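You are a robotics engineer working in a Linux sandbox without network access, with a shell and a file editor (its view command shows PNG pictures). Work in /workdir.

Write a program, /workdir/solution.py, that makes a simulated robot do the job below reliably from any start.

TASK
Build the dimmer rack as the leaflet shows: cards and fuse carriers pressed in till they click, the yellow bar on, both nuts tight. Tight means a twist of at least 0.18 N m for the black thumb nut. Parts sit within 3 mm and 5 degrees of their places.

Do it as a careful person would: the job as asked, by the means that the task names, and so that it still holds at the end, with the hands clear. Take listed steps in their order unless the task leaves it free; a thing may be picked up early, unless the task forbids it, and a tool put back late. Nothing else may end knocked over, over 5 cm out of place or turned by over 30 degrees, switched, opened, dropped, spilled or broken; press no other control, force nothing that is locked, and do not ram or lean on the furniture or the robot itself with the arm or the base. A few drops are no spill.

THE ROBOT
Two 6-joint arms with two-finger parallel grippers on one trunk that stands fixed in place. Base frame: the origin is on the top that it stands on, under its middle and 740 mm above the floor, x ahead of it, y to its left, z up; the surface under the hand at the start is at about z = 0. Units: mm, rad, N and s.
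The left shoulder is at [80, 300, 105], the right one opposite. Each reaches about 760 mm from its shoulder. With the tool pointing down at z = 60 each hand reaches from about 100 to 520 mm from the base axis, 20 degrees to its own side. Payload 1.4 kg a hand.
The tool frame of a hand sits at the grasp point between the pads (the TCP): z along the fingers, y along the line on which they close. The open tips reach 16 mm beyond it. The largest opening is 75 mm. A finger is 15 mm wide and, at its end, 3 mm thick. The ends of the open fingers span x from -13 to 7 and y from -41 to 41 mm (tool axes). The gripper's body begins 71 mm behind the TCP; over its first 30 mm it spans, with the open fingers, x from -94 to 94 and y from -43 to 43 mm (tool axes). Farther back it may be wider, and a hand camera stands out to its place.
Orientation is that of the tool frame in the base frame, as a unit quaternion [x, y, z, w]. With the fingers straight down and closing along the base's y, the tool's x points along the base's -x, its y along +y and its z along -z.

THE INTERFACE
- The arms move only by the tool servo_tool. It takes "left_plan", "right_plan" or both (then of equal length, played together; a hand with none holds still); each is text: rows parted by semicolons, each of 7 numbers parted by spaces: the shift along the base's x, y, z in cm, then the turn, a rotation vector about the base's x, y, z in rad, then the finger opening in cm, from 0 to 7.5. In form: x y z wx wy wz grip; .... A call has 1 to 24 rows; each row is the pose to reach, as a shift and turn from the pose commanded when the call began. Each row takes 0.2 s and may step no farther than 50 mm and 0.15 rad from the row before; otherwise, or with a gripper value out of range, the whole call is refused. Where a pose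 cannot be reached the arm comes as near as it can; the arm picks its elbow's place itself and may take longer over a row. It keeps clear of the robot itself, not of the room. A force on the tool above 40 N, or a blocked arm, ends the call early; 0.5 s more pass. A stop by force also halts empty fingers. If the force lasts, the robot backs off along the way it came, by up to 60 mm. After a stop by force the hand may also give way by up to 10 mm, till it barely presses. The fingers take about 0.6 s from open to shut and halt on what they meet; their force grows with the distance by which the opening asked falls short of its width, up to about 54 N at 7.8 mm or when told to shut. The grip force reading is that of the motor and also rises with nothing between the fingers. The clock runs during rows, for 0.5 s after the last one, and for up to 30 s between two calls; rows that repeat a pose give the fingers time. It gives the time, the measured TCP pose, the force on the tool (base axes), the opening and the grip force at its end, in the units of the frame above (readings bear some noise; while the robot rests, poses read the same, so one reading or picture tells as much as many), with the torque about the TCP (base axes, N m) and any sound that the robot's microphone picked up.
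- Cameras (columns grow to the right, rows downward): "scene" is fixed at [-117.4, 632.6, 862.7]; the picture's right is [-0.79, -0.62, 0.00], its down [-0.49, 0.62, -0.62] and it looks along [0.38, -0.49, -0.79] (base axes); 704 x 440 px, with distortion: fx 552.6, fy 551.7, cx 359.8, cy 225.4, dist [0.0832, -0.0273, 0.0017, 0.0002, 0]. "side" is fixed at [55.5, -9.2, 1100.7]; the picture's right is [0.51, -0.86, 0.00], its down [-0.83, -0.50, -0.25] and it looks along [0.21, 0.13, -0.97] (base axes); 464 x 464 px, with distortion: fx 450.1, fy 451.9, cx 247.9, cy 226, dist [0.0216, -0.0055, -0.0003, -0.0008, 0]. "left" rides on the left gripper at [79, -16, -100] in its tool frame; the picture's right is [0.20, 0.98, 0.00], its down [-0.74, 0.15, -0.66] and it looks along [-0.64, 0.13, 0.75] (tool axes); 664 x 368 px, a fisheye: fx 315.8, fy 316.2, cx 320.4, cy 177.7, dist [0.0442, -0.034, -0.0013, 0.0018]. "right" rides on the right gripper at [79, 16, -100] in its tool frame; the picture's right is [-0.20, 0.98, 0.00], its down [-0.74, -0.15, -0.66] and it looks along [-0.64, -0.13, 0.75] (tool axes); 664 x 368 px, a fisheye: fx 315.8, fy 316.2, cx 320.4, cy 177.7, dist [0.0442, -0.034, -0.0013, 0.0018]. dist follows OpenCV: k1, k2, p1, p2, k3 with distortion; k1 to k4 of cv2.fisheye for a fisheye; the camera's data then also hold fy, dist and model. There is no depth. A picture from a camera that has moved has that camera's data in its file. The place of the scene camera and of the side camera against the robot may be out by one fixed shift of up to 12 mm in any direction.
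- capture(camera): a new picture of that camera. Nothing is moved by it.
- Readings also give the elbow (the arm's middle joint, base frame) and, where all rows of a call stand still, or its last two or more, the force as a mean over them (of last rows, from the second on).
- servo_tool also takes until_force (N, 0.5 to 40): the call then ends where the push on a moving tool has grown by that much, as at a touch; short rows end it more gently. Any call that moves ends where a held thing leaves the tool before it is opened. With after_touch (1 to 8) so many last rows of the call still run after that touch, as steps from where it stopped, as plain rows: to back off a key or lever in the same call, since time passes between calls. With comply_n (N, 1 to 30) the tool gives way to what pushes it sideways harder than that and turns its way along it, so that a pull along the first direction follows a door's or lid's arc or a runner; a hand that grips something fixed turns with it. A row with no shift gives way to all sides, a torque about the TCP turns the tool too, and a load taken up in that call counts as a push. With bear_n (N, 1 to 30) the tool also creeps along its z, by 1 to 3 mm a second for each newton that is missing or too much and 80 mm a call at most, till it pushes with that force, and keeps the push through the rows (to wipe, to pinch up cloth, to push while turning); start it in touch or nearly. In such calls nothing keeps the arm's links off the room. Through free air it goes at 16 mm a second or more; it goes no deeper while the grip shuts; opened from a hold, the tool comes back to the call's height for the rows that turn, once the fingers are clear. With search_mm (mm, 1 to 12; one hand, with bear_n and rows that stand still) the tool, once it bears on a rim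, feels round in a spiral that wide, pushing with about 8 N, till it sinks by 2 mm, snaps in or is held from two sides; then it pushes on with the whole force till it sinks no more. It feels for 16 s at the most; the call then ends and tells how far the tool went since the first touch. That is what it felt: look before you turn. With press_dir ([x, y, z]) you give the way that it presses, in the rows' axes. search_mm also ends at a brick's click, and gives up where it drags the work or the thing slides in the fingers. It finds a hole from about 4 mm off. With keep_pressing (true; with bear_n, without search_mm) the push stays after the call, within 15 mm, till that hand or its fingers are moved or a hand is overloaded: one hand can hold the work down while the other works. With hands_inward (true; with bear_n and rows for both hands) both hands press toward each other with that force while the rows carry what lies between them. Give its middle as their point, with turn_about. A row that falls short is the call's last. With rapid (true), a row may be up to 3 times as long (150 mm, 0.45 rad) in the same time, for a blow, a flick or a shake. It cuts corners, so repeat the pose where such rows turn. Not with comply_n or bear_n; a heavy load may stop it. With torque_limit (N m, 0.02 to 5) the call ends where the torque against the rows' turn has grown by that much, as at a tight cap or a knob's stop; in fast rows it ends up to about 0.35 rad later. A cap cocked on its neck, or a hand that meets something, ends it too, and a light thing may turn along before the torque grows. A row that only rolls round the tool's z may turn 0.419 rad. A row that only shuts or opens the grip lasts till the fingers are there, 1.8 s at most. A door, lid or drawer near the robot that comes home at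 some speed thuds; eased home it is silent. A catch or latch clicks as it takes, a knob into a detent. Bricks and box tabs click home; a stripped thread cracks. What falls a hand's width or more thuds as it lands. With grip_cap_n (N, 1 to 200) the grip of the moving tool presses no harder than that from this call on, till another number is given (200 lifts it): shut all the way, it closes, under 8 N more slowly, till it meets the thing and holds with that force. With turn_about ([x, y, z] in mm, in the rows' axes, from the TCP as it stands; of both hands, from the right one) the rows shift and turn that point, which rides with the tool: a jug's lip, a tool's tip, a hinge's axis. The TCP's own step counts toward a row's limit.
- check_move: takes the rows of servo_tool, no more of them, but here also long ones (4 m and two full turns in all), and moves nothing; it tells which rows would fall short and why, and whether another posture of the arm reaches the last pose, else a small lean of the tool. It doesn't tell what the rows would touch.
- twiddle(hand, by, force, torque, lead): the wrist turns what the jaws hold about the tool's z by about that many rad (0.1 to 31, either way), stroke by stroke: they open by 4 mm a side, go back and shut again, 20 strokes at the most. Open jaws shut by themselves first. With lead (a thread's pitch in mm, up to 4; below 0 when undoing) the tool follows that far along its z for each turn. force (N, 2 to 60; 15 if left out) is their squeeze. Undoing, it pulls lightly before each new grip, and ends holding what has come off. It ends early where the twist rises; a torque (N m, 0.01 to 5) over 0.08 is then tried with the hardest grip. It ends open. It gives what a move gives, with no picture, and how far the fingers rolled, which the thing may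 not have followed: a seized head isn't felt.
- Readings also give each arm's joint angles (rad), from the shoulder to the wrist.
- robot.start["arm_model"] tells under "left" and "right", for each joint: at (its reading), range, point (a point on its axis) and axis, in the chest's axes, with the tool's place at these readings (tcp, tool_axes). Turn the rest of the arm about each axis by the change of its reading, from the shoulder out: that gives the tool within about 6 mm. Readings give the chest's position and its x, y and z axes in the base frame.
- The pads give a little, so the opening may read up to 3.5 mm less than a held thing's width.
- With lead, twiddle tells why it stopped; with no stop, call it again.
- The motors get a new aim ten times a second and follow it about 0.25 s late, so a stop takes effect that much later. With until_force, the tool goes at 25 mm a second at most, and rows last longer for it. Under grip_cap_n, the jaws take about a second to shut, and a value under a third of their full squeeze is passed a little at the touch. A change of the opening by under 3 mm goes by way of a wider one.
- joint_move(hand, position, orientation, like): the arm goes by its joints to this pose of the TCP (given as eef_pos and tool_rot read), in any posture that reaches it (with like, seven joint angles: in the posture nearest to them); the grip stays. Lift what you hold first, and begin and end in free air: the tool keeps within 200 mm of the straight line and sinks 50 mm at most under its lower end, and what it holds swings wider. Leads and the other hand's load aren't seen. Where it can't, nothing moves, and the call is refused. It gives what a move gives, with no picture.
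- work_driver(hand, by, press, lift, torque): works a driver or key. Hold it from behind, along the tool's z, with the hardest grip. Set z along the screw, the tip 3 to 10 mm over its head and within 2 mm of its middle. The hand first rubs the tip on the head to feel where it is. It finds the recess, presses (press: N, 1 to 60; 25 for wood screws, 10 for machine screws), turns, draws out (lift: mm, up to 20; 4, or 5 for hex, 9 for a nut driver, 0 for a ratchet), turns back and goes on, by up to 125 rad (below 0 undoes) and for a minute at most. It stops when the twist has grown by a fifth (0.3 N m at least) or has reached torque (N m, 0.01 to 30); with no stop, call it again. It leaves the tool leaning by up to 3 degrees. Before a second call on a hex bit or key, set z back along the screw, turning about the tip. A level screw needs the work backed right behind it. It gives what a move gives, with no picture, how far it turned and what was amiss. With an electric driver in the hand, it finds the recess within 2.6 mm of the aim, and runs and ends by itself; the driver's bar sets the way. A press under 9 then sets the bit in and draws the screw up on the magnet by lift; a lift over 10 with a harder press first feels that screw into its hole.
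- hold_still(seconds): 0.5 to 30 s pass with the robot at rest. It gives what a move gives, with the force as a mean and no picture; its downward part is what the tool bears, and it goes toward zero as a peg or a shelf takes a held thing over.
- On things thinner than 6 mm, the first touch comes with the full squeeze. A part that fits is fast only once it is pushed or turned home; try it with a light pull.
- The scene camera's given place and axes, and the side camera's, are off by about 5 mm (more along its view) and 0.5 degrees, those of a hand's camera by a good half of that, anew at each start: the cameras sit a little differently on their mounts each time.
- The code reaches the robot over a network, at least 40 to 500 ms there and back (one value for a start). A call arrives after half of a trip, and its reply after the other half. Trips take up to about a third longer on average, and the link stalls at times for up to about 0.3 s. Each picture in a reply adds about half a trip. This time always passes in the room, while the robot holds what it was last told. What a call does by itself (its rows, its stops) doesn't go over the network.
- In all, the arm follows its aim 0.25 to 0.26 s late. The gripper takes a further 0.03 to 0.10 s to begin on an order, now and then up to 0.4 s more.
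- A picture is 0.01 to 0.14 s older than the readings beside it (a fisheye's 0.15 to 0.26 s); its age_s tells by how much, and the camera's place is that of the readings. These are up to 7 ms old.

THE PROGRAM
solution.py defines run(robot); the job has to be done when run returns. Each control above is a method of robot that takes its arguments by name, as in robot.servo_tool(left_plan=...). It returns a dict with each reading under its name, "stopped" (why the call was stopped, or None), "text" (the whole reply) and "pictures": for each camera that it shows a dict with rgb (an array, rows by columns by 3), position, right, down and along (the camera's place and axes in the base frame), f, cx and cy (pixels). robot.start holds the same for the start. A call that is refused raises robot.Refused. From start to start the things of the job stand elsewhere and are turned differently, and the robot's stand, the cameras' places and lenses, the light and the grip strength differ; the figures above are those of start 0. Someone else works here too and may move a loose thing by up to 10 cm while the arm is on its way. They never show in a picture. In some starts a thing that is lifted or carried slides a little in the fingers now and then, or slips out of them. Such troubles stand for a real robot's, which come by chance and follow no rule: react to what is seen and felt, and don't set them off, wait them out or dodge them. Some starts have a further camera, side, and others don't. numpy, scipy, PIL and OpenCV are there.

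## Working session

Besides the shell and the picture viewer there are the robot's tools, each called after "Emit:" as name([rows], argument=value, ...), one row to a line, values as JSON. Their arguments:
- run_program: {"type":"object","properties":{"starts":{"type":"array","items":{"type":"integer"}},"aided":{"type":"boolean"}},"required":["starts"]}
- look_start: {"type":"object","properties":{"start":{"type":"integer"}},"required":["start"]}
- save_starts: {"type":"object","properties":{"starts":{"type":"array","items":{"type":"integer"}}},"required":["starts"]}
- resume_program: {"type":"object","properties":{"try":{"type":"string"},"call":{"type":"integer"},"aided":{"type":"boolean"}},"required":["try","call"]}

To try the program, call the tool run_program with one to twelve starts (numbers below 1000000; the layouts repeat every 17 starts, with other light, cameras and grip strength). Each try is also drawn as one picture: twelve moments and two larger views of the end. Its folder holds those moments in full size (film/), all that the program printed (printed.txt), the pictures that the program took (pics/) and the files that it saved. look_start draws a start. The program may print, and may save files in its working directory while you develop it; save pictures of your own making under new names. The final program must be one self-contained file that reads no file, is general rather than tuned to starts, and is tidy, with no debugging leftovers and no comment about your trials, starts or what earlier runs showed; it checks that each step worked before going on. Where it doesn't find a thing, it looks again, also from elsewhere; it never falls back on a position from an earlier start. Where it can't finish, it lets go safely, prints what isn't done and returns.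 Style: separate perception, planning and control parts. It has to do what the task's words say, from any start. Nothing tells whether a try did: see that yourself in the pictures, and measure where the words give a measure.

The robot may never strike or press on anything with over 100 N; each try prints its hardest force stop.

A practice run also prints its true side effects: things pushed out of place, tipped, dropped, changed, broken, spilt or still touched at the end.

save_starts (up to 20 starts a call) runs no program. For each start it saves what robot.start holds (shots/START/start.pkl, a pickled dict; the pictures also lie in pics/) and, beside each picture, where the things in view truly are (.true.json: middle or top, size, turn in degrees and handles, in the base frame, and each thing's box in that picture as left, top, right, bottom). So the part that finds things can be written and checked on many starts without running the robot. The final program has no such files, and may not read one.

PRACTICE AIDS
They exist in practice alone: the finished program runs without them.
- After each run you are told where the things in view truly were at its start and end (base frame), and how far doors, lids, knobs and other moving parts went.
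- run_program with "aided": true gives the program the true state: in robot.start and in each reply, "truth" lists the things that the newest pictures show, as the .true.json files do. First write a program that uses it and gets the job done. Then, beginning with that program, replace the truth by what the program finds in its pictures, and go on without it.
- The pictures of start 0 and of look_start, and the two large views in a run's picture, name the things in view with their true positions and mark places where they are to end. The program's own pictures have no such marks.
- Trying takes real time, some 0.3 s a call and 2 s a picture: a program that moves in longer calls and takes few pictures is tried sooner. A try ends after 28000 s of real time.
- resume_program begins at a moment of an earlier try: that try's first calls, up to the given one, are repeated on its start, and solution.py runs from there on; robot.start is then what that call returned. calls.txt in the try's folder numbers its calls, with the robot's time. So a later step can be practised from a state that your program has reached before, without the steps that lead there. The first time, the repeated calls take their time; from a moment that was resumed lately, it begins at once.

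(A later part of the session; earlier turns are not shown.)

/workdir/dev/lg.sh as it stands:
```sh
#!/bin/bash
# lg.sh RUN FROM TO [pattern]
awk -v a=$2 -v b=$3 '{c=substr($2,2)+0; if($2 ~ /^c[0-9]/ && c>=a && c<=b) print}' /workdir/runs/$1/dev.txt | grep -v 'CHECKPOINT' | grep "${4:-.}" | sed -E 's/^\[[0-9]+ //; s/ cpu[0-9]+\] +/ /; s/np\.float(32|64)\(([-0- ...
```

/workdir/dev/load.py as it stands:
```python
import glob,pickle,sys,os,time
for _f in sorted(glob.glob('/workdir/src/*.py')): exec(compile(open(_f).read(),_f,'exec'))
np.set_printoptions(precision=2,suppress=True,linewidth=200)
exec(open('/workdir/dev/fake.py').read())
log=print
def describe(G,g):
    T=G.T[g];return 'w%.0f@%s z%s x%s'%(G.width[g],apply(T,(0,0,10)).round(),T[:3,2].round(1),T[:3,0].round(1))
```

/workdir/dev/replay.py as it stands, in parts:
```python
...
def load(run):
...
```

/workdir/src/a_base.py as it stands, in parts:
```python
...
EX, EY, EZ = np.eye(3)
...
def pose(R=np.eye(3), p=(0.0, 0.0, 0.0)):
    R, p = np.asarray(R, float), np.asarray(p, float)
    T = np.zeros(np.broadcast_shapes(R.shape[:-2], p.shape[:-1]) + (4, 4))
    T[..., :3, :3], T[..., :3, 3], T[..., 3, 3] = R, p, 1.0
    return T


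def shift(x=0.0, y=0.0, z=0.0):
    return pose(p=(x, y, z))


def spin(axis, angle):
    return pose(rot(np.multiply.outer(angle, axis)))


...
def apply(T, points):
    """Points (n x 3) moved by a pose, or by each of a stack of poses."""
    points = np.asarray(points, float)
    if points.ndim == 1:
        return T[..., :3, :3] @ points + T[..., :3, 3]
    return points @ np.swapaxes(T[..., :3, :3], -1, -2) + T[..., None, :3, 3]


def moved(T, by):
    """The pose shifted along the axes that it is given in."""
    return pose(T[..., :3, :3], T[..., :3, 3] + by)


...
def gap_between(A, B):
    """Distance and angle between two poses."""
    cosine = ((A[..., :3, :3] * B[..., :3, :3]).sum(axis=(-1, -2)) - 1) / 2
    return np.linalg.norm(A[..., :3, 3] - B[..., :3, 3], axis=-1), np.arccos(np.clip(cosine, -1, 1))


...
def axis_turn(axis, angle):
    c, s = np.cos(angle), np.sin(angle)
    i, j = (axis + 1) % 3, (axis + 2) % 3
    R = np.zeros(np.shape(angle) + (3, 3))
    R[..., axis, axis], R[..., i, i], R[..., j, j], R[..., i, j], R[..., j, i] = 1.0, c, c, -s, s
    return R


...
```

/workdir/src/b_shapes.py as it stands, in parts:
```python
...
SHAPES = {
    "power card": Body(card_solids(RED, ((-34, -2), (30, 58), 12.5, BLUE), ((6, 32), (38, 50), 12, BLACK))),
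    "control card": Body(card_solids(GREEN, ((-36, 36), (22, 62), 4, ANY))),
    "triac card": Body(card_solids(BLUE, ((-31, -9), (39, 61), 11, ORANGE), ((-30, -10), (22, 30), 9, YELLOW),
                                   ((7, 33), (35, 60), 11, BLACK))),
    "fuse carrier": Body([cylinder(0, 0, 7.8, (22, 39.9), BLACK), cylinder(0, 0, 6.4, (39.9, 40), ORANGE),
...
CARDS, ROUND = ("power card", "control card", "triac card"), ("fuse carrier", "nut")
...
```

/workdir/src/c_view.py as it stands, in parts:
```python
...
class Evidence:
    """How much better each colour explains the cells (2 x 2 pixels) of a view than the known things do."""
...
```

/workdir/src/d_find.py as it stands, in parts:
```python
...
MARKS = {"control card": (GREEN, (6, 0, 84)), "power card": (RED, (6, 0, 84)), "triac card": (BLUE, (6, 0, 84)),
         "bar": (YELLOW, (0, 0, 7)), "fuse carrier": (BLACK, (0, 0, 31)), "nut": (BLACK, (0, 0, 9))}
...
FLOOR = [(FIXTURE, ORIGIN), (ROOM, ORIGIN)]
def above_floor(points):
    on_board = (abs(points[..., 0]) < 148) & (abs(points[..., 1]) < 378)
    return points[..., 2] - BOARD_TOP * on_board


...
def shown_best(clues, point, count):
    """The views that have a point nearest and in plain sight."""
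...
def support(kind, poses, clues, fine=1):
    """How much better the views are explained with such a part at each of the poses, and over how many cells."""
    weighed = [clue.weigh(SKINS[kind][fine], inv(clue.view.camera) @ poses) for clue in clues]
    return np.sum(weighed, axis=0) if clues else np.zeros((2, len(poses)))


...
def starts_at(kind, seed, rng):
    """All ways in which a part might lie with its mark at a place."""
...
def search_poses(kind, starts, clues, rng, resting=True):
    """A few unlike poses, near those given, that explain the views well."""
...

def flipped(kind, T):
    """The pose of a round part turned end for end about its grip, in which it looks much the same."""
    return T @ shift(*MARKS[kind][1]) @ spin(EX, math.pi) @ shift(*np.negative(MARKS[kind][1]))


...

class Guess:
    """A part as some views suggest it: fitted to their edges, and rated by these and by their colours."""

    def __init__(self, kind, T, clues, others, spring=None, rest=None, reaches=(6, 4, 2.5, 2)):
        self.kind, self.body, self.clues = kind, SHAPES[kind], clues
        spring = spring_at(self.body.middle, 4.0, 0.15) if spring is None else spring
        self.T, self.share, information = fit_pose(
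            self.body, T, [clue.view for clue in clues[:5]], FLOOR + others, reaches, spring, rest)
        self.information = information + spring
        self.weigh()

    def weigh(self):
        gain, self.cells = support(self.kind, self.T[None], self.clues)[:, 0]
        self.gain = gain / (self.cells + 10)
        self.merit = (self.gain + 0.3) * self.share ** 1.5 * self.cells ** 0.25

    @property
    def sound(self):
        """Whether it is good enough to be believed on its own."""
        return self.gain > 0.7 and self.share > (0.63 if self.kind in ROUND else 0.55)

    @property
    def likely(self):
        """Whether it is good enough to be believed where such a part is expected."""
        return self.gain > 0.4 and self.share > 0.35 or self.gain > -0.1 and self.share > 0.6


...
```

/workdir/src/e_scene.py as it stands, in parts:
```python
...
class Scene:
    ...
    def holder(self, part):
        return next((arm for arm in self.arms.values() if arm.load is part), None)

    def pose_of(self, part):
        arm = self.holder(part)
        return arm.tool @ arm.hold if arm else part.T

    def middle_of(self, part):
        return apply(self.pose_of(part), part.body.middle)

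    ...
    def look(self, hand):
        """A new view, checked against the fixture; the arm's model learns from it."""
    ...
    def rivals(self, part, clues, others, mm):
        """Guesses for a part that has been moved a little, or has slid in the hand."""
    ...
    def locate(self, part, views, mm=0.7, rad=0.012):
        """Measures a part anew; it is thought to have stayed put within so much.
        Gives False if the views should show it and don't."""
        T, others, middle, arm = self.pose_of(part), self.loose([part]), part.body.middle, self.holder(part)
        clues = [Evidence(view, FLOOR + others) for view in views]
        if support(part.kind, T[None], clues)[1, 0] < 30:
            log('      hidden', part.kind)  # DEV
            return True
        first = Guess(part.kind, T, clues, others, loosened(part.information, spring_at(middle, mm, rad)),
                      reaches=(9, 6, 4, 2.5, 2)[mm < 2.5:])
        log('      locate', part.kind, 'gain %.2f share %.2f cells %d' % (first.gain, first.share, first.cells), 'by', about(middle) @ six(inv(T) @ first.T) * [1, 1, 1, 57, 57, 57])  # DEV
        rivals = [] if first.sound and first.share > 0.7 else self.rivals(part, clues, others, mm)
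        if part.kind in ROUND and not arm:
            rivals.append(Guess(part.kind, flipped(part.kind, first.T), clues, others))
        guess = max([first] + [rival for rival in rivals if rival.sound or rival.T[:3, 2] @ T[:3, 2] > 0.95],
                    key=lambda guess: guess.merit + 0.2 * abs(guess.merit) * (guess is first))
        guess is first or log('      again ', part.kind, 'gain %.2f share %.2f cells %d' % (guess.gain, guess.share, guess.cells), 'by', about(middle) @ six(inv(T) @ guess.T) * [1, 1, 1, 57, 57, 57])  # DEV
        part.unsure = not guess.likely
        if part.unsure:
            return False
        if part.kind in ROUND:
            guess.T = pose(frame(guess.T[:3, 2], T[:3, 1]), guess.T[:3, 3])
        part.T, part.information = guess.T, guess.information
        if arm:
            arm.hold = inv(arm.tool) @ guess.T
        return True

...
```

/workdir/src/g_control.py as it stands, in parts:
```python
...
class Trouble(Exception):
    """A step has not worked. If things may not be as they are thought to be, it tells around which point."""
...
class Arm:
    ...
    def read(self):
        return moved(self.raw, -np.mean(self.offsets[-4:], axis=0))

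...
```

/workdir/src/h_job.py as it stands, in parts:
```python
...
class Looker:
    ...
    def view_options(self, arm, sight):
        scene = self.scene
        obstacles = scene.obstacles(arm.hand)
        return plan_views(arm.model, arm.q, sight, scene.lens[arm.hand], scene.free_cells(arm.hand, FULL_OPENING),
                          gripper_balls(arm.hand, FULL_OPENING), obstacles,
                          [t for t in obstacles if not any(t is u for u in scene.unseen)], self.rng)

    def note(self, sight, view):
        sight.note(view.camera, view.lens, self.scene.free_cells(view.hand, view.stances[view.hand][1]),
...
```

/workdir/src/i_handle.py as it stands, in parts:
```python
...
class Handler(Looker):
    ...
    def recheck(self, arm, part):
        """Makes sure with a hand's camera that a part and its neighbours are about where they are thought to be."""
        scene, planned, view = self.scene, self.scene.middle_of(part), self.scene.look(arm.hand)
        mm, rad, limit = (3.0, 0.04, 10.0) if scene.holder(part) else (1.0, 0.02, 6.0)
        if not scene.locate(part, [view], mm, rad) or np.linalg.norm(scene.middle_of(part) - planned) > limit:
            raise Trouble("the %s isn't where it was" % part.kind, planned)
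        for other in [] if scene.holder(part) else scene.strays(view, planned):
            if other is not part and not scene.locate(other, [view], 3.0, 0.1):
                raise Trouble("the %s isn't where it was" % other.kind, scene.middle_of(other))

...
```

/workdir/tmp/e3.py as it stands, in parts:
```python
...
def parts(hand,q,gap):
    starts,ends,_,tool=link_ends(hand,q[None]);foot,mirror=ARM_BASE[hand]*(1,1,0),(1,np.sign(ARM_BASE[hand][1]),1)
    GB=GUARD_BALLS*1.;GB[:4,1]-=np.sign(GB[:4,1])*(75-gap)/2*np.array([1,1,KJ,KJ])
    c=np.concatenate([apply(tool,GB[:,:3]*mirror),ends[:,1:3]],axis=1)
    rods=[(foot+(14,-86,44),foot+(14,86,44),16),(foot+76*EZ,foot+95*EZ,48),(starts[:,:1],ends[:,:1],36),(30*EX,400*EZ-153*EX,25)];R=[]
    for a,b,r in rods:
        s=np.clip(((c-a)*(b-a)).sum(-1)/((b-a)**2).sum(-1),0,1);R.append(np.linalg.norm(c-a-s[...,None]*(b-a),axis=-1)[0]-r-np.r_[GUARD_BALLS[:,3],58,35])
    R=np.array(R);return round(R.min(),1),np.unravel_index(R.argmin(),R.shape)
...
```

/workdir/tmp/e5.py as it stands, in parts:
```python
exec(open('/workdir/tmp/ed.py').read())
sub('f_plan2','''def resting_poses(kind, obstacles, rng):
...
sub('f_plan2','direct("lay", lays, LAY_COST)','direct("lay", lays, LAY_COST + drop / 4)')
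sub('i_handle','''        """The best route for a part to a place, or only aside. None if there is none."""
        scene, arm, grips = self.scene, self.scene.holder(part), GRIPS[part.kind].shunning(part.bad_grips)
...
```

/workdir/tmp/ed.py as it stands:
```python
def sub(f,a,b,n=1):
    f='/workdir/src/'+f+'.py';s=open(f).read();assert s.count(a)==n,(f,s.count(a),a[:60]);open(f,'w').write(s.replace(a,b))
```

View /workdir/tmp/a.png

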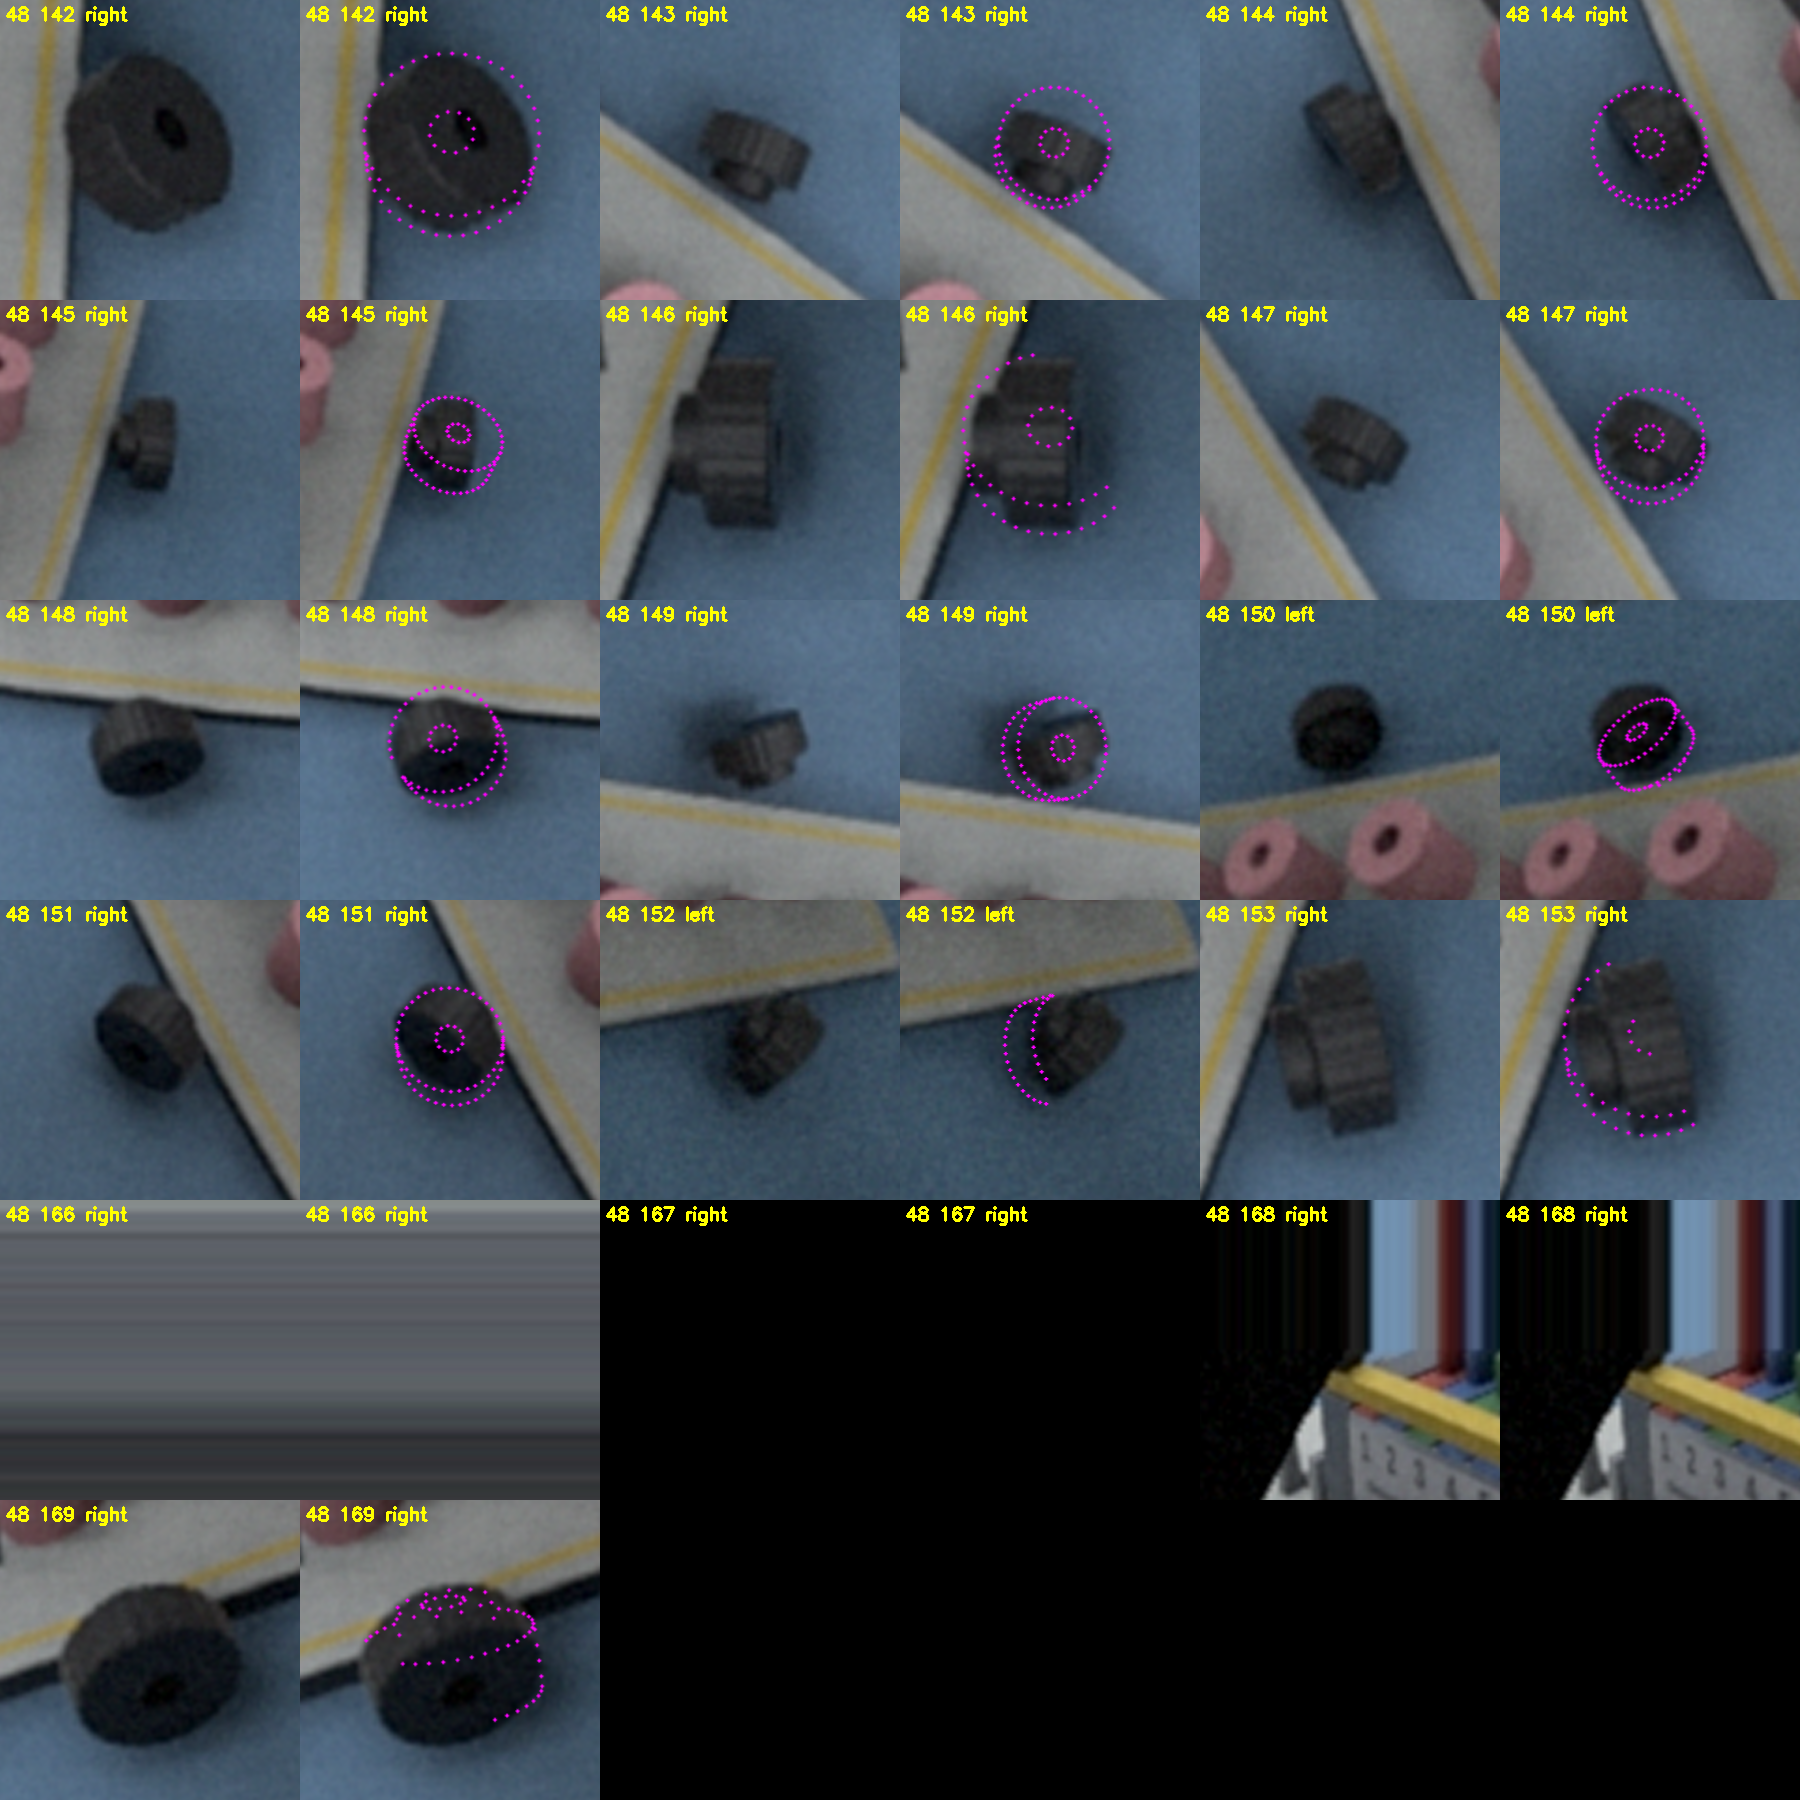

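```bash
cd /workdir; cat dev/relocate.py dev/findtest.py dev/allfind.sh; cat > tmp/n1.py <<'E'
exec(open('/workdir/dev/replay.py').read())
import time
sc,views,D=load('022_start48')
def stances(kind, T):
    mark = np.array(MARKS[kind][1], float)
    turns = np.r_[axis_turn(0, np.array([0, math.pi])), axis_turn(2, np.arange(12) * math.pi / 6) @ axis_turn(0, math.pi / 2)]
    poses = pose(turns, apply(T, mark)) @ shift(*-mark)
    return moved(poses, -np.outer(above_floor(apply(poses, SHAPES[kind].corners)).min(axis=1), EZ))
for group in (list(range(18)),[142],[143,144,145],[146],[147,148,149],[165,166,167,168]):
    vs=[views[n] for n in group];v=views[max(group[-1],18)+(group[-1]>160)]
    for u in vs:
        if group[0]: u.camera=u.camera0
    k=min((k for k in range(len(v.parts)) if v.parts[k][0]=='nut'),key=lambda k:np.linalg.norm(v.parts[k][1][:2,3]-(-162,-309)))
    T=v.parts[k][1];others=[(SHAPES[a],P) for j,(a,P) in enumerate(v.parts) if j!=k]
    clues=shown_best([Evidence(u,FLOOR+others) for u in vs],T[:3,3],7)
    P=stances('nut',T);sup=support('nut',P,clues);t=time.time()
    gs=[Guess('nut',p,clues,others) for p in list(P)+[T]]
    print(group,'%.2fs'%((time.time()-t)/15))
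    print('  sup',(sup[0]/sup[1]).round(1));print('  merit',np.array([g.merit for g in gs]).round(1));print('  share',np.array([g.share for g in gs]).round(2));print('  tilt',np.array([np.degrees(np.arccos(g.T[2,2])) for g in gs]).round())
E
python3 tmp/n1.py
```

```text
# relocate.py RUN... : replays the doubtful measurements of a run with the present code
exec(open('/workdir/dev/replay.py').read())
import re
if os.environ.get('BLK'):
    for b in list(FINGERS.values())+[PALM]: b.colours[:]=BLACK
out=[];log=lambda *a:out.append(a)
for run in sys.argv[1:]:
    sc,views,D=load(run);L=open(f'runs/{run}/dev.txt').read().splitlines();lastv=0;seen=set()
    for i,l in enumerate(L):
        m=re.search(r'c(\d+) v(\d+) .*again +(.*?) gain (\S+) share (\S+) cells (\d+) by \[(.*)\]',l)
        if not m or int(m[2]) in seen: continue
        n=int(m[2])-1;seen.add(n+1);kind=m[3];f=re.search(r'gain (\S+) share (\S+) cells (\d+)',L[i-1])
        vs=[views[n]];v=vs[0]
        for k in (1,2):
            u=views[n-k]
            if all(np.allclose(a[1],b[1],atol=.6) for a,b in zip(u.parts,v.parts)) and len(u.parts)==len(v.parts) and not any(' v%d '%(n-k+1) in x and ('locate' in x or 'hidden' in x) for x in L[max(0,i-40):i]): vs.insert(0,u)
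            else: break
        for u in vs: u.camera=u.camera0
        sc.parts=[Part(k,T,spring_at(SHAPES[k].middle,1,.02)) for k,T in v.parts]
        for h,a in sc.arms.items(): a.load=None;a.raw=forward(h,v.stances[h][0]);a.gap=v.stances[h][1]
        cands=[p for p in sc.parts if p.kind==kind];held=None
        for h,a in sc.arms.items():
            for p in cands:
                if p.body.distance(apply(inv(p.T)@a.tool,PAD_Z*EZ)[None])[0]<3 and a.gap<46: held=a;part=p
        if held: held.load=part;held.hold=inv(held.tool)@part.T;part.information=hold_information(held.hold,3,.1)
        else: part=min(cands,key=lambda p:np.linalg.norm(sc.middle_of(p)-sc.arms[v.hand].tool[:3,3]))
        T0=part.T.copy();out.clear()
        args=(.2,.003) if held and v.hand==held.hand else (3,.04) if held else (1,.02)
        ok=sc.locate(part,vs,*args);old=np.array(m[7].split(),float)
        if not out or 'hidden' in out[0][0]: continue
        by=about(part.body.middle)@six(inv(T0)@sc.pose_of(part))*[1,1,1,57,57,57]
        sz=lambda b:'%4.1f/%3.0f'%(np.linalg.norm(b[:3]),np.linalg.norm(b[3:5] if kind in ROUND else b[3:]))
        if max(np.linalg.norm(old[:3]),np.linalg.norm(by[:3]))<3 and ok and float(m[4])>.4 and float(m[5])>.35: continue
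        print(run[9:],'v%d'%n,len(vs),kind[:5],('held' if v.hand==held.hand else 'pass') if held else 'lies','first',f and f[1],f and f[2],'old',m[4],m[5],sz(old),'| new',ok,' '.join(o[2][5:-10].replace('share ','') for o in out),sz(by))
exec(open('/workdir/dev/replay.py').read())
sys.path.insert(0,'/workdir/dev');import layouts
NAME={'locking bar':'bar','black thumb nut':'nut'}
def truth_of(V,D,run):
    b=layouts.board(layouts.full(int(run.split('start')[1]))+V[-1].truth);out=[]
    for v in V:
        for t in v.truth or []:
            k=NAME.get(t['name'],t['name'])
            if k in KIT and t['centre'][1]<560 and not any(o[0]==k and np.linalg.norm(o[1]-(t['centre']-b))<12 for o in out): out.append((k,t['centre']-b,t['tilt']))
    return out
if __name__=='__main__':
  for run in sys.argv[1:]:
    sc,V,D=load(run);t0=time.process_time()
    clues=[Evidence(v,FLOOR) for v in V];L=[(LEAFLET,find_leaflet(clues,sc.rng))];t1=time.process_time()
    DEBUG.clear();G=find_parts(clues,KIT,L,(-320,-560,6),(215,540,130),sc.rng)
    print('==',run,'cpu %.1f %.1f'%(t1-t0,time.process_time()-t1))
    tr=truth_of(V,D,run);lf=[t for v in V for t in v.truth or [] if t['name']=='leaflet' and t['centre'][1]<500];print('   leaflet',L[0][1][:2,3],np.degrees(rotvec(L[0][1][:3,:3])[2]).round(1),lf and (lf[0]['centre']-layouts.board(layouts.full(int(run.split('start')[1]))+V[-1].truth),lf[0]['yaw']))
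    found=[(g.kind,g.T) for g in G]
    for i,r in enumerate(DEBUG):
        for g in sorted(r,key=lambda g:-g[-1]):
            e=min([(np.linalg.norm(g[1]-p),kk,t) for kk,p,t in tr]);print('     r',i,*g,'near %.0f %s %d'%e)
    for g in G:
        e=min([(np.linalg.norm(apply(g.T,g.body.middle)-p),kk,t) for kk,p,t in tr]);print('  TAKEN' if e[0]<4 else '  WRONG',g.kind,apply(g.T,g.body.middle).round(),'%.2f %.2f %d'%(g.gain,g.share,g.cells),'near %.1f %s %d'%e)
    for k,p,tilt in tr:
        e=min([(np.linalg.norm(apply(T,SHAPES[kk].middle)-p),abs(np.degrees(np.arccos(T[2,2]))-tilt)) for kk,T in found if kk==k]+[(999,0)])
        if e[0]>4 or (e[1]>6 and k!='bar'): print('   MISS',k,p,tilt,np.round(e))
    pickle.dump(L[0][1],open(f'tmp/leaf_{run}.pkl','wb'));pickle.dump(found,open(f'tmp/found_{run}.pkl','wb'))
    sheet([draw(v,[(SHAPES[k],T) for k,T in found],FLOOR,sc=1) for v in V[6:]],3)
cd /workdir; export OMP_NUM_THREADS=1 OPENBLAS_NUM_THREADS=1
(python3 dev/findtest.py 006_start0 006_start11 007_start1 007_start2 007_start3 007_start4 > tmp/f1.txt 2>&1 &  python3 dev/findtest.py 007_start5 007_start6 007_start8 007_start9 007_start15 > tmp/f2.txt 2>&1; wait); cat tmp/f1.txt tmp/f2.txt > tmp/f.txt
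[0, 1, 2, 3, 4, 5, 6, 7, 8, 9, 10, 11, 12, 13, 14, 15, 16, 17] 0.07s
  sup [1.6 1.7 1.6 1.6 1.7 1.8 1.8 1.6 1.6 1.6 1.7 1.7 1.7 1.6]
  merit [4.6 4.5 3.5 2.7 3.2 3.7 3.9 3.7 3.2 2.6 3.2 3.9 4.3 4.3 4.7]
  share [0.64 0.6  0.54 0.47 0.5  0.52 0.53 0.53 0.5  0.45 0.49 0.54 0.57 0.58 0.64]
  tilt [  6. 166.  89.  87.  85. 110.  91.  88.  97.  95.  92.  85.  85.  87.   8.]
[142] 0.02s
  sup [2.  2.  2.1 1.9 2.2 2.4 2.4 2.2 2.  2.  2.2 2.4 2.4 2.2]
  merit [5.2 4.2 4.2 2.7 3.9 2.9 3.3 3.7 2.8 2.7 3.6 3.2 6.3 3.6 4.1]
  share [0.62 0.53 0.56 0.42 0.52 0.42 0.46 0.51 0.42 0.43 0.53 0.47 0.71 0.49 0.53]
  tilt [  6. 173. 101. 102. 101.  99.  81.  85.  83.  74.  79.  91. 114. 104.   7.]
[143, 144, 145] 0.04s
  sup [1.3 1.2 1.3 1.4 1.6 1.8 1.6 1.4 1.3 1.4 1.7 2.  1.6 1.4]
  merit [2.1 2.5 1.8 2.3 3.5 3.9 3.9 2.3 1.7 2.1 2.7 6.7 6.7 2.9 2.5]
  share [0.47 0.53 0.44 0.45 0.53 0.61 0.57 0.45 0.4  0.45 0.46 0.77 0.77 0.52 0.52]
  tilt [  4. 174.  91.  93.  91.  91.  88.  99.  90.  94.  91.  90.  90.  95.   6.]
[146] 0.02s
  sup [1.3 1.1 1.5 1.5 1.5 1.9 1.9 1.4 1.4 1.5 1.6 2.  1.7 1.6]
  merit [2.6 2.6 2.3 2.7 3.1 4.6 4.6 1.8 2.8 3.  3.  5.  3.5 3.2 2.9]
  share [0.51 0.5  0.49 0.54 0.58 0.68 0.66 0.45 0.53 0.59 0.54 0.7  0.58 0.56 0.54]
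  tilt [  0. 174.  96.  96.  96.  90.  89.  89.  80.  80.  88.  91.  92.  96.   3.]
[147, 148, 149] 0.04s
  sup [1.5 1.4 1.6 1.7 1.7 1.9 1.8 1.8 1.6 1.5 1.7 1.9 2.  1.8]
  merit [2.5 3.1 2.6 2.5 2.8 4.2 3.9 4.  2.4 2.6 3.4 7.4 7.3 6.9 3.3]
  share [0.48 0.54 0.5  0.51 0.5  0.6  0.57 0.59 0.44 0.48 0.54 0.84 0.84 0.81 0.54]
  tilt [  5. 175.  92.  97.  99.  87.  85.  91.  91.  86.  75.  90.  90.  90.  29.]
[165, 166, 167, 168] 0.06s
  sup [1.7 1.6 1.9 1.9 2.  2.  2.  2.  1.9 1.9 1.9 2.  2.  2. ]
  merit [4.6 4.2 3.6 3.4 3.9 6.1 6.2 3.6 3.3 3.7 4.1 8.3 8.5 4.  5.1]
  share [0.64 0.6  0.54 0.5  0.55 0.72 0.73 0.51 0.5  0.53 0.56 0.86 0.86 0.56 0.65]
  tilt [  2. 174.  91.  82.  86.  88.  88.  78. 101. 101.  93.  90.  90.  98. 142.]
```

```bash
cd /workdir; cat > tmp/e1.py <<'E'
exec(open('/workdir/tmp/ed.py').read())
s=open('/workdir/src/d_find.py').read()
a=s.index('def flipped');b=s.index('class Guess')
new='''def lookalikes(kind, T):
    """Poses in which a round part looks much as it does at the given one: turned end for end about its grip,
    and resting there on either end or on its side."""
    mark, sideways = np.array(MARKS[kind][1], float), axis_turn(2, np.arange(12) * math.pi / 6) @ axis_turn(0, math.pi / 2)
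    resting = pose(np.r_[axis_turn(0, np.array([0, math.pi])), sideways], apply(T, mark)) @ shift(*-mark)
    resting = moved(resting, -np.outer(above_floor(apply(resting, SHAPES[kind].corners)).min(axis=1), EZ))
    return np.r_[[T @ shift(*mark) @ spin(EX, math.pi) @ shift(*-mark)], resting]


def guesses_at(kind, seed, clues, others, rng):
    if not clues:
        return []
    poses = search_poses(kind, starts_at(kind, seed, rng), clues, rng)
    if kind in ROUND:
        poses = np.r_[poses, lookalikes(kind, poses[0])[:None if kind == "nut" else 2]]
    return [Guess(kind, T, clues, others) for T in poses]


'''
open('/workdir/src/d_find.py','w').write(s[:a]+new+s[b:])
sub('e_scene','''            rivals.append(Guess(part.kind, flipped(part.kind, first.T), clues, others))
''','''            poses = lookalikes(part.kind, first.T)[:1 if first.share > 0.8 else None]
            rivals += [Guess(part.kind, P, clues, others) for P in poses]
''')
sub('i_handle','''        scene, planned, view = self.scene, self.scene.middle_of(part), self.scene.look(arm.hand)
        mm, rad, limit = (3.0, 0.04, 10.0) if scene.holder(part) else (1.0, 0.02, 6.0)
        if not scene.locate(part, [view], mm, rad) or np.linalg.norm(scene.middle_of(part) - planned) > limit:
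            raise Trouble("the %s isn't where it was" % part.kind, planned)
''','''        scene = self.scene
        before, planned, view = scene.pose_of(part), scene.middle_of(part), scene.look(arm.hand)
        mm, rad, limit = (3.0, 0.04, 10.0) if scene.holder(part) else (1.0, 0.02, 6.0)
        if (not scene.locate(part, [view], mm, rad) or np.linalg.norm(scene.middle_of(part) - planned) > limit
                or gap_between(before, scene.pose_of(part))[1] > 0.3):
            raise Trouble("the %s isn't where it was" % part.kind, planned)
''')
E
python3 tmp/e1.py; for r in "46 100 118" "46 208 240" "36 200 292" "40 208 222"; do set -- $r; echo == $1; W=190 dev/lg.sh 022_start$1 $2 $3 "route\|TROUBLE\|gripped\|again\|found\|confirm\|heard\|stopped"; done
```

```text
== 46
c102 v31 confirm the control card in slot 3 True (0.65, 0.55) True ('contr', [350.0, 15.0, 72.0], -90.0, 0)
c102 v31 route power card [ -5.01 249.12 60.81] pick left fit the power card in slot 1 cost 1.2 w11@[ 9. 0. 92.] z[ 0.5 0. -0.9] x[-0.9 0. -0.5] False [-20. 60. 122.39]
c111 v32 gripped power card width 11.2 gap 11.3 off [ 0.5 0.24 -0.76 0.02 0.01 -0. ]
c112 v32 left {'7} t 273.7 F [0.1, -0.1, 0.1] Mz 0.0 gap 0.0 43.1 stopped in row 7 (left hand): the held thing left the tool 
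c112 v32 TROUBLE the power card has slipped out 
== 46
c216 v59 gripped triac card width 2.0 gap 1.6 off [ 0.32 -0.39 0.52 0.01 0.14 -0.08]
c217 v59 left {'7} t 496.2 F [0.9, -0.1, 0.3] Mz 0.02 gap 0.0 40.7 stopped in row 7 (left hand): the held thing left the tool 
c217 v59 TROUBLE the triac card has slipped out 
c224 v62 again triac card gain 2.28 share 0.91 cells 5667 by [ -3.61 -38.81 -7.88 -0.98 -0.18 -1.35]
c224 v62 route triac card [-45.93 389.97 17.51] pick left pass the triac card in slot 4 cost 4.3 w2@[-43. 10. 79.] z[ 0.3 -1. 0. ] x[-1. -0.3 0. ] w11@[ 9. 0. 92.] z[ 0.5 0. -0.9] x[-0.9 0. 
c236 v63 gripped triac card width 2.0 gap 1.6 off [ 0.77 -0.14 0.74 0.16 0.11 0.07]
c237 v63 left {'7} t 538.0 F [0.0, -0.8, 0.1] Mz -0.03 gap 0.0 42.7 stopped in row 7 (left hand): the held thing left the tool 
c237 v63 TROUBLE the triac card has slipped out 
== 36
c207 v62 gripped triac card width 43.4 gap 59.0 off [ -1.37 1.56 -10.97 -0.37 -0.47 -0.16]
c209 v62 TROUBLE the fingers didn't get the triac card 
c216 v65 route triac card [ 97.71 -198.06 19.93] pick right pass the triac card in slot 4 cost 7.2 w2@[45. 10. 79.] z[ 0. -1. 0.] x[ 1. 0. -0.] w11@[ 2. 0. 90.] z[ 0.6 0. -0.8] x[-0.8 0. -0.
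c225 v66 gripped triac card width 2.0 gap 1.6 off [-0.5 -0.66 -0.27 -0.23 0.13 -0.15]
c227 v67 route triac card [ 96.77 -199.17 53.15] held right pass the triac card in slot 4 cost 3.8 w2@[43. 9. 80.] z[ 0. -1. -0.] x[1. 0. 0.] w11@[ 1. 0. 92.] z[ 0.5 0. -0.9] x[-0.9 0. -0.5]
c240 v69 gripped triac card width 11.2 gap 11.2 off [ 0.26 -1.17 1.22 0.29 0.14 0.15]
c243 v70 route triac card [-96.99 -82.44 226.91] held left fit the triac card in slot 4 cost 0.7 w11@[ 3. -1. 91.] z[ 0.5 -0. -0.9] x[-0.9 -0. -0.5] False [-26.52 -30.53 121.23]
c257 v74 left {'7} t 546.8 F [-0.24, -0.54, 14.37] Mz -0.01 gap 11.2 58.6 {'heard': 'snap'}
c263 v76 confirm the triac card in slot 4 True (0.84, 0.99) True ('triac', [351.0, -15.0, 73.0], -90.0, 1)
c263 v76 route triac card [141.27 215.14 19.47] pick left pass the triac card in slot 5 cost 8.0 w43@[10. 1. 97.] z[ 0. -0.9 0.3] x[ 0. -0.3 -0.9] w11@[17. 0. 92.] z[ 0.5 0. -0.9] x[-0.9 0. 
c271 v77 gripped triac card width 43.4 gap 59.8 off [ -9.18 -1.53 -10.1 0.52 -2.13 -0.19]
c273 v77 TROUBLE the fingers didn't get the triac card 
c279 v80 route triac card [141.46 215.33 19.19] pick left pass the triac card in slot 5 cost 9.6 w43@[10. 1. 97.] z[ 0. -0.9 0.3] x[ 0. -0.3 -0.9] w11@[17. 0. 92.] z[ 0.5 0. -0.9] x[-0.9 0. 
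c285 v81 gripped triac card width 43.4 gap 59.8 off [-0.82 0.12 -9.14 0.1 -0.1 0.12]
c287 v81 TROUBLE the fingers didn't get the triac card 
== 40
c208 v61 confirm the triac card in slot 2 True (1.05, 0.39) True ('triac', [350.0, 45.0, 72.0], -90.0, 0)
c208 v61 route triac card [ 63.05 326.89 38.05] pick cramped left fit the triac card in slot 4 cost 4.6 w11@[ 9. 0. 92.] z[ 0.5 0. -0.9] x[-0.9 0. -0.5] False [-20. -30. 122.39]
c215 v62 left {'7, 'until_force': 12} t 470.5 F [-0.3, 0.3, -0.6] Mz 0.01 gap 22.1 0.1 stopped in row 7 (left hand): the force on the tool changed by as much as was asked; the commanded pose
c215 v62 gripped triac card width 11.2 gap 22.1 off [ 0.62 -0.21 -13.51 -0.12 0.72 -0.48]
c217 v62 TROUBLE the fingers didn't get the triac card 
```

```bash
cd /workdir; W=230 dev/lg.sh 022_start36 199 208 | cut -c1-230; echo; W=230 dev/lg.sh 022_start36 264 272;  W=230 dev/lg.sh 022_start36 280 286; echo; W=230 dev/lg.sh 022_start40 209 216; grep -h "width 43.4" runs/02[012]*/dev.txt | cut -c1-150 | sed 's/  */ /g'
```

```text
c199 v61 look left share 0.85 off [-0.22 -0.1 -0.12 0.02 0.18 0.12]
c199 v61 locate triac card gain 2.34 share 0.84 cells 1491 by [-0.07 -0.4 -0.08 0.32 -0.23 0.06]
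c199 v61 confirm the triac card in slot 2 True (0.72, -0.07) True ('triac', [350.0, 45.0, 72.0], -90.0, 0)
c199 v61 route triac card [140.75 215.49 19.09] pick left pass the triac card in slot 4 cost 6.6 w43@[10. 1. 97.] z[ 0. -0.9 0.3] x[ 0. -0.3 -0.9] w11@[17. 0. 92.] z[ 0.5 0. -0.9] x[-0.9 0. -0.5] [-32.2 -79.25 284.2 ]
c200 v61 left {'2} t 427.7 F [-1.02, 0.19, -0.54] Mz -0.02 gap 59.0 0.1 
c201 v61 left {'14} t 431.2 F [-0.81, 0.0, -0.16] Mz 0.0 gap 59.0 0.1 
c202 v62 look left share 0.90 off [-1.17 -0.52 1.15 0.15 -0.23 -0.02]
c202 v62 locate triac card gain 2.39 share 0.91 cells 4351 by [0.28 0.03 0.79 0.63 0.19 0.15]
c202 v62 strays [('triac card', 2.39, 4352)]
c203 v62 left {'4, 'until_force': 12} t 433.6 F [0.9, -0.2, 0.3] Mz -0.01 gap 59.0 0.1 
c203 v62 settle [-0.03 -3.96 2.54]
c204 v62 left {'3} t 434.9 F [-1.5, 0.3, 0.4] Mz -0.01 gap 59.0 0.1 
c204 v62 settle [-0.11 0.76 -3.21]
c205 v62 left {'3} t 436.2 F [0.1, -0.8, 0.4] Mz 0.0 gap 59.0 0.1 
c205 v62 settle [-0.11 1.57 -3.29]
c206 v62 left {'3} t 437.5 F [0.8, 0.9, -0.5] Mz 0.0 gap 59.0 0.0 
c207 v62 left {'6, 'until_force': 12} t 439.4 F [-4.6, 0.6, 1.2] Mz 0.03 gap 59.0 0.5 
c207 v62 settle [-2.14 1.14 10.9 ]
c207 v62 gripped triac card width 43.4 gap 59.0 off [ -1.37 1.56 -10.97 -0.37 -0.47 -0.16]
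c208 v62 left {'2} t 440.4 F [-1.7, -0.19, 1.78] Mz 0.02 gap 59.0 0.5 

c264 v76 left {'12} t 560.2 F [-1.21, 0.31, -0.48] Mz -0.02 gap 59.8 0.0 
c265 v77 look left share 0.90 off [-0.56 -0.15 0.54 0.03 -0.09 -0.02]
c265 v77 locate triac card gain 2.40 share 0.93 cells 4190 by [ 0.29 -0.1 0.47 0.44 0.01 -0.02]
c265 v77 strays [('triac card', 2.4, 4191)]
c266 v77 left {'4, 'until_force': 12} t 562.6 F [-0.5, -0.6, -0.4] Mz 0.0 gap 59.8 0.0 
c266 v77 settle [ 0.57 -1.57 6.18]
c267 v77 left {'3} t 563.9 F [-0.7, 0.7, -0.4] Mz -0.03 gap 59.8 0.0 
c267 v77 settle [ 0.7 0.08 -1.96]
c268 v77 left {'3} t 565.2 F [0.9, 0.0, 0.3] Mz 0.01 gap 59.8 0.2 
c268 v77 settle [-0.2 0.38 -4.86]
c269 v77 left {'3} t 566.5 F [1.0, 0.8, 0.3] Mz 0.0 gap 59.8 0.1 
c270 v77 left {'6, 'until_force': 12} t 568.3 F [-1.3, -0.1, 2.5] Mz -0.01 gap 59.8 0.0 
c270 v77 settle [-1.1 -0.68 14.78]
c271 v77 left {'4} t 569.8 F [-3.2, 0.8, 5.5] Mz -0.1 gap 59.8 0.0 
c271 v77 settle [ 5.91 -1.64 12.29]
c271 v77 gripped triac card width 43.4 gap 59.8 off [ -9.18 -1.53 -10.1 0.52 -2.13 -0.19]
c272 v77 left {'2} t 571.0 F [-2.46, 0.46, 5.44] Mz -0.1 gap 59.8 0.1 
c280 v80 left {'2} t 587.7 F [-0.68, -0.69, -0.45] Mz 0.02 gap 59.8 0.0 
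c281 v80 left {'19} t 592.2 F [-1.38, 0.13, -0.55] Mz 0.02 gap 59.8 0.1 
c282 v81 look left share 0.86 off [-0.1 0.53 0.31 0.12 0.07 -0.18]
c282 v81 locate triac card gain 2.39 share 0.95 cells 4169 by [-0.61 0.47 0.22 0.35 -0.29 -0.21]
c282 v81 strays [('triac card', 2.39, 4169)]
c283 v81 left {'4, 'until_force': 12} t 594.5 F [0.4, 0.8, 0.7] Mz 0.01 gap 59.8 0.0 
c283 v81 settle [ 1.98 -1.37 3.37]
c284 v81 left {'3} t 595.8 F [-0.5, 0.3, 0.7] Mz -0.01 gap 59.8 0.0 
c284 v81 settle [ 0.39 0.03 -1.15]
c285 v81 left {'6, 'until_force': 12} t 597.8 F [-4.6, 0.2, 3.4] Mz 0.01 gap 59.8 0.1 
c285 v81 settle [-1.77 -0.19 9.01]
c285 v81 gripped triac card width 43.4 gap 59.8 off [-0.82 0.12 -9.14 0.1 -0.1 0.12]
c286 v81 left {'2} t 598.9 F [-1.74, -0.1, 3.31] Mz 0.01 gap 59.8 0.1 

c209 v61 left {'2} t 458.7 F [-0.2, -0.11, -0.08] Mz 0.0 gap 22.1 0.1 
c210 v61 left {'24} t 464.2 F [0.9, -0.2, 0.2] Mz 0.01 gap 22.1 0.0 
c211 v61 left {'3} t 465.5 F [0.37, -0.28, 0.11] Mz 0.02 gap 22.1 0.2 
c212 v62 look left share 0.92 off [-0.51 0.09 0.03 0.13 0.01 0.05]
c212 v62 locate triac card gain 2.07 share 0.78 cells 883 by [ 0.2 0.5 -0.52 0.06 -0.01 -0.26]
c212 v62 strays [('triac card', 2.07, 883), ('triac card', 2.03, 2308)]
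c213 v62 left {'3, 'until_force': 12} t 467.2 F [-0.1, 0.1, 0.5] Mz -0.01 gap 22.1 0.1 
c213 v62 settle [ 1.3 -0.07 1.82]
c214 v62 left {'3} t 468.5 F [0.3, 0.5, -0.3] Mz -0.01 gap 22.1 0.0 
c214 v62 settle [ 0.33 0.01 -1.08]
c215 v62 left {'7, 'until_force': 12} t 470.5 F [-0.3, 0.3, -0.6] Mz 0.01 gap 22.1 0.1 stopped in row 7 (left hand): the force on the tool changed by as much as was asked; the commanded pose now lies on the row's line, as far alon
c215 v62 gripped triac card width 11.2 gap 22.1 off [ 0.62 -0.21 -13.51 -0.12 0.72 -0.48]
c216 v62 left {'2} t 471.6 F [-0.5, 0.18, 0.24] Mz 0.02 gap 22.1 0.0 
[931 c220 v70 cpu50] gripped triac card width 43.4 gap 43.4 off [ 0.45 0.13 -0.12 0.17 0.21 -0.33]
[284 c58 v19 cpu26] gripped control card width 43.4 gap 42.9 off [ 0.56 -0.6 0.65 0.47 -0.06 0.01]
[816 c239 v60 cpu61] gripped power card width 43.4 gap 43.2 off [ 0.17 -0.01 0.91 0. 0.1 0.44]
[1373 c400 v106 cpu84] gripped triac card width 43.4 gap 43.4 off [-0.24 1.05 0.44 -0.35 -0.02 0.23]
[1176 c288 v90 cpu53] gripped triac card width 43.4 gap 43.2 off [-0.38 -0.02 0.58 0.24 -0.04 0.02]
[974 c226 v74 cpu73] gripped triac card width 43.4 gap 43.4 off [-1. 1.78 0.06 -0.26 -0.05 -0. ]
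[1024 c245 v78 cpu76] gripped triac card width 43.4 gap 43.4 off [-0.53 0.82 1.11 -0.14 -0.1 -0.03]
[1079 c269 v82 cpu78] gripped triac card width 43.4 gap 43.4 off [ 0.97 -0.7 1.16 -0.08 0.01 -0.08]
[901 c242 v81 cpu55] gripped triac card width 43.4 gap 43.2 off [-0.2 0.09 0.55 -0.07 -0.01 -0. ]
[550 c144 v39 cpu35] gripped power card width 43.4 gap 43.4 off [ 0.52 0.51 0.89 0.32 -0.09 -0.33]
[828 c167 v48 cpu119] gripped triac card width 43.4 gap 43.2 off [ 0.54 0.6 0.87 -0.07 0.35 0.51]
[783 c207 v62 cpu44] gripped triac card width 43.4 gap 59.0 off [ -1.37 1.56 -10.97 -0.37 -0.47 -0.16]
[1001 c271 v77 cpu53] gripped triac card width 43.4 gap 59.8 off [ -9.18 -1.53 -10.1 0.52 -2.13 -0.19]
[1039 c285 v81 cpu57] gripped triac card width 43.4 gap 59.8 off [-0.82 0.12 -9.14 0.1 -0.1 0.12]
[1018 c266 v76 cpu67] gripped triac card width 43.4 gap 43.6 off [-0.6 -0.05 0.24 -0.06 -0.17 0.16]
[936 c263 v76 cpu65] gripped triac card width 43.4 gap 43.4 off [ 1.84 -1.17 -0.08 -0.07 0.55 0.17]
[519 c111 v31 cpu65] gripped triac card width 43.4 gap 43.2 off [-0.17 0.03 0.39 0.21 0.15 -0.19]
[654 c155 v42 cpu71] gripped power card width 43.4 gap 43.2 off [-1.25 0.63 0.72 -0.05 -0.26 0.19]
```

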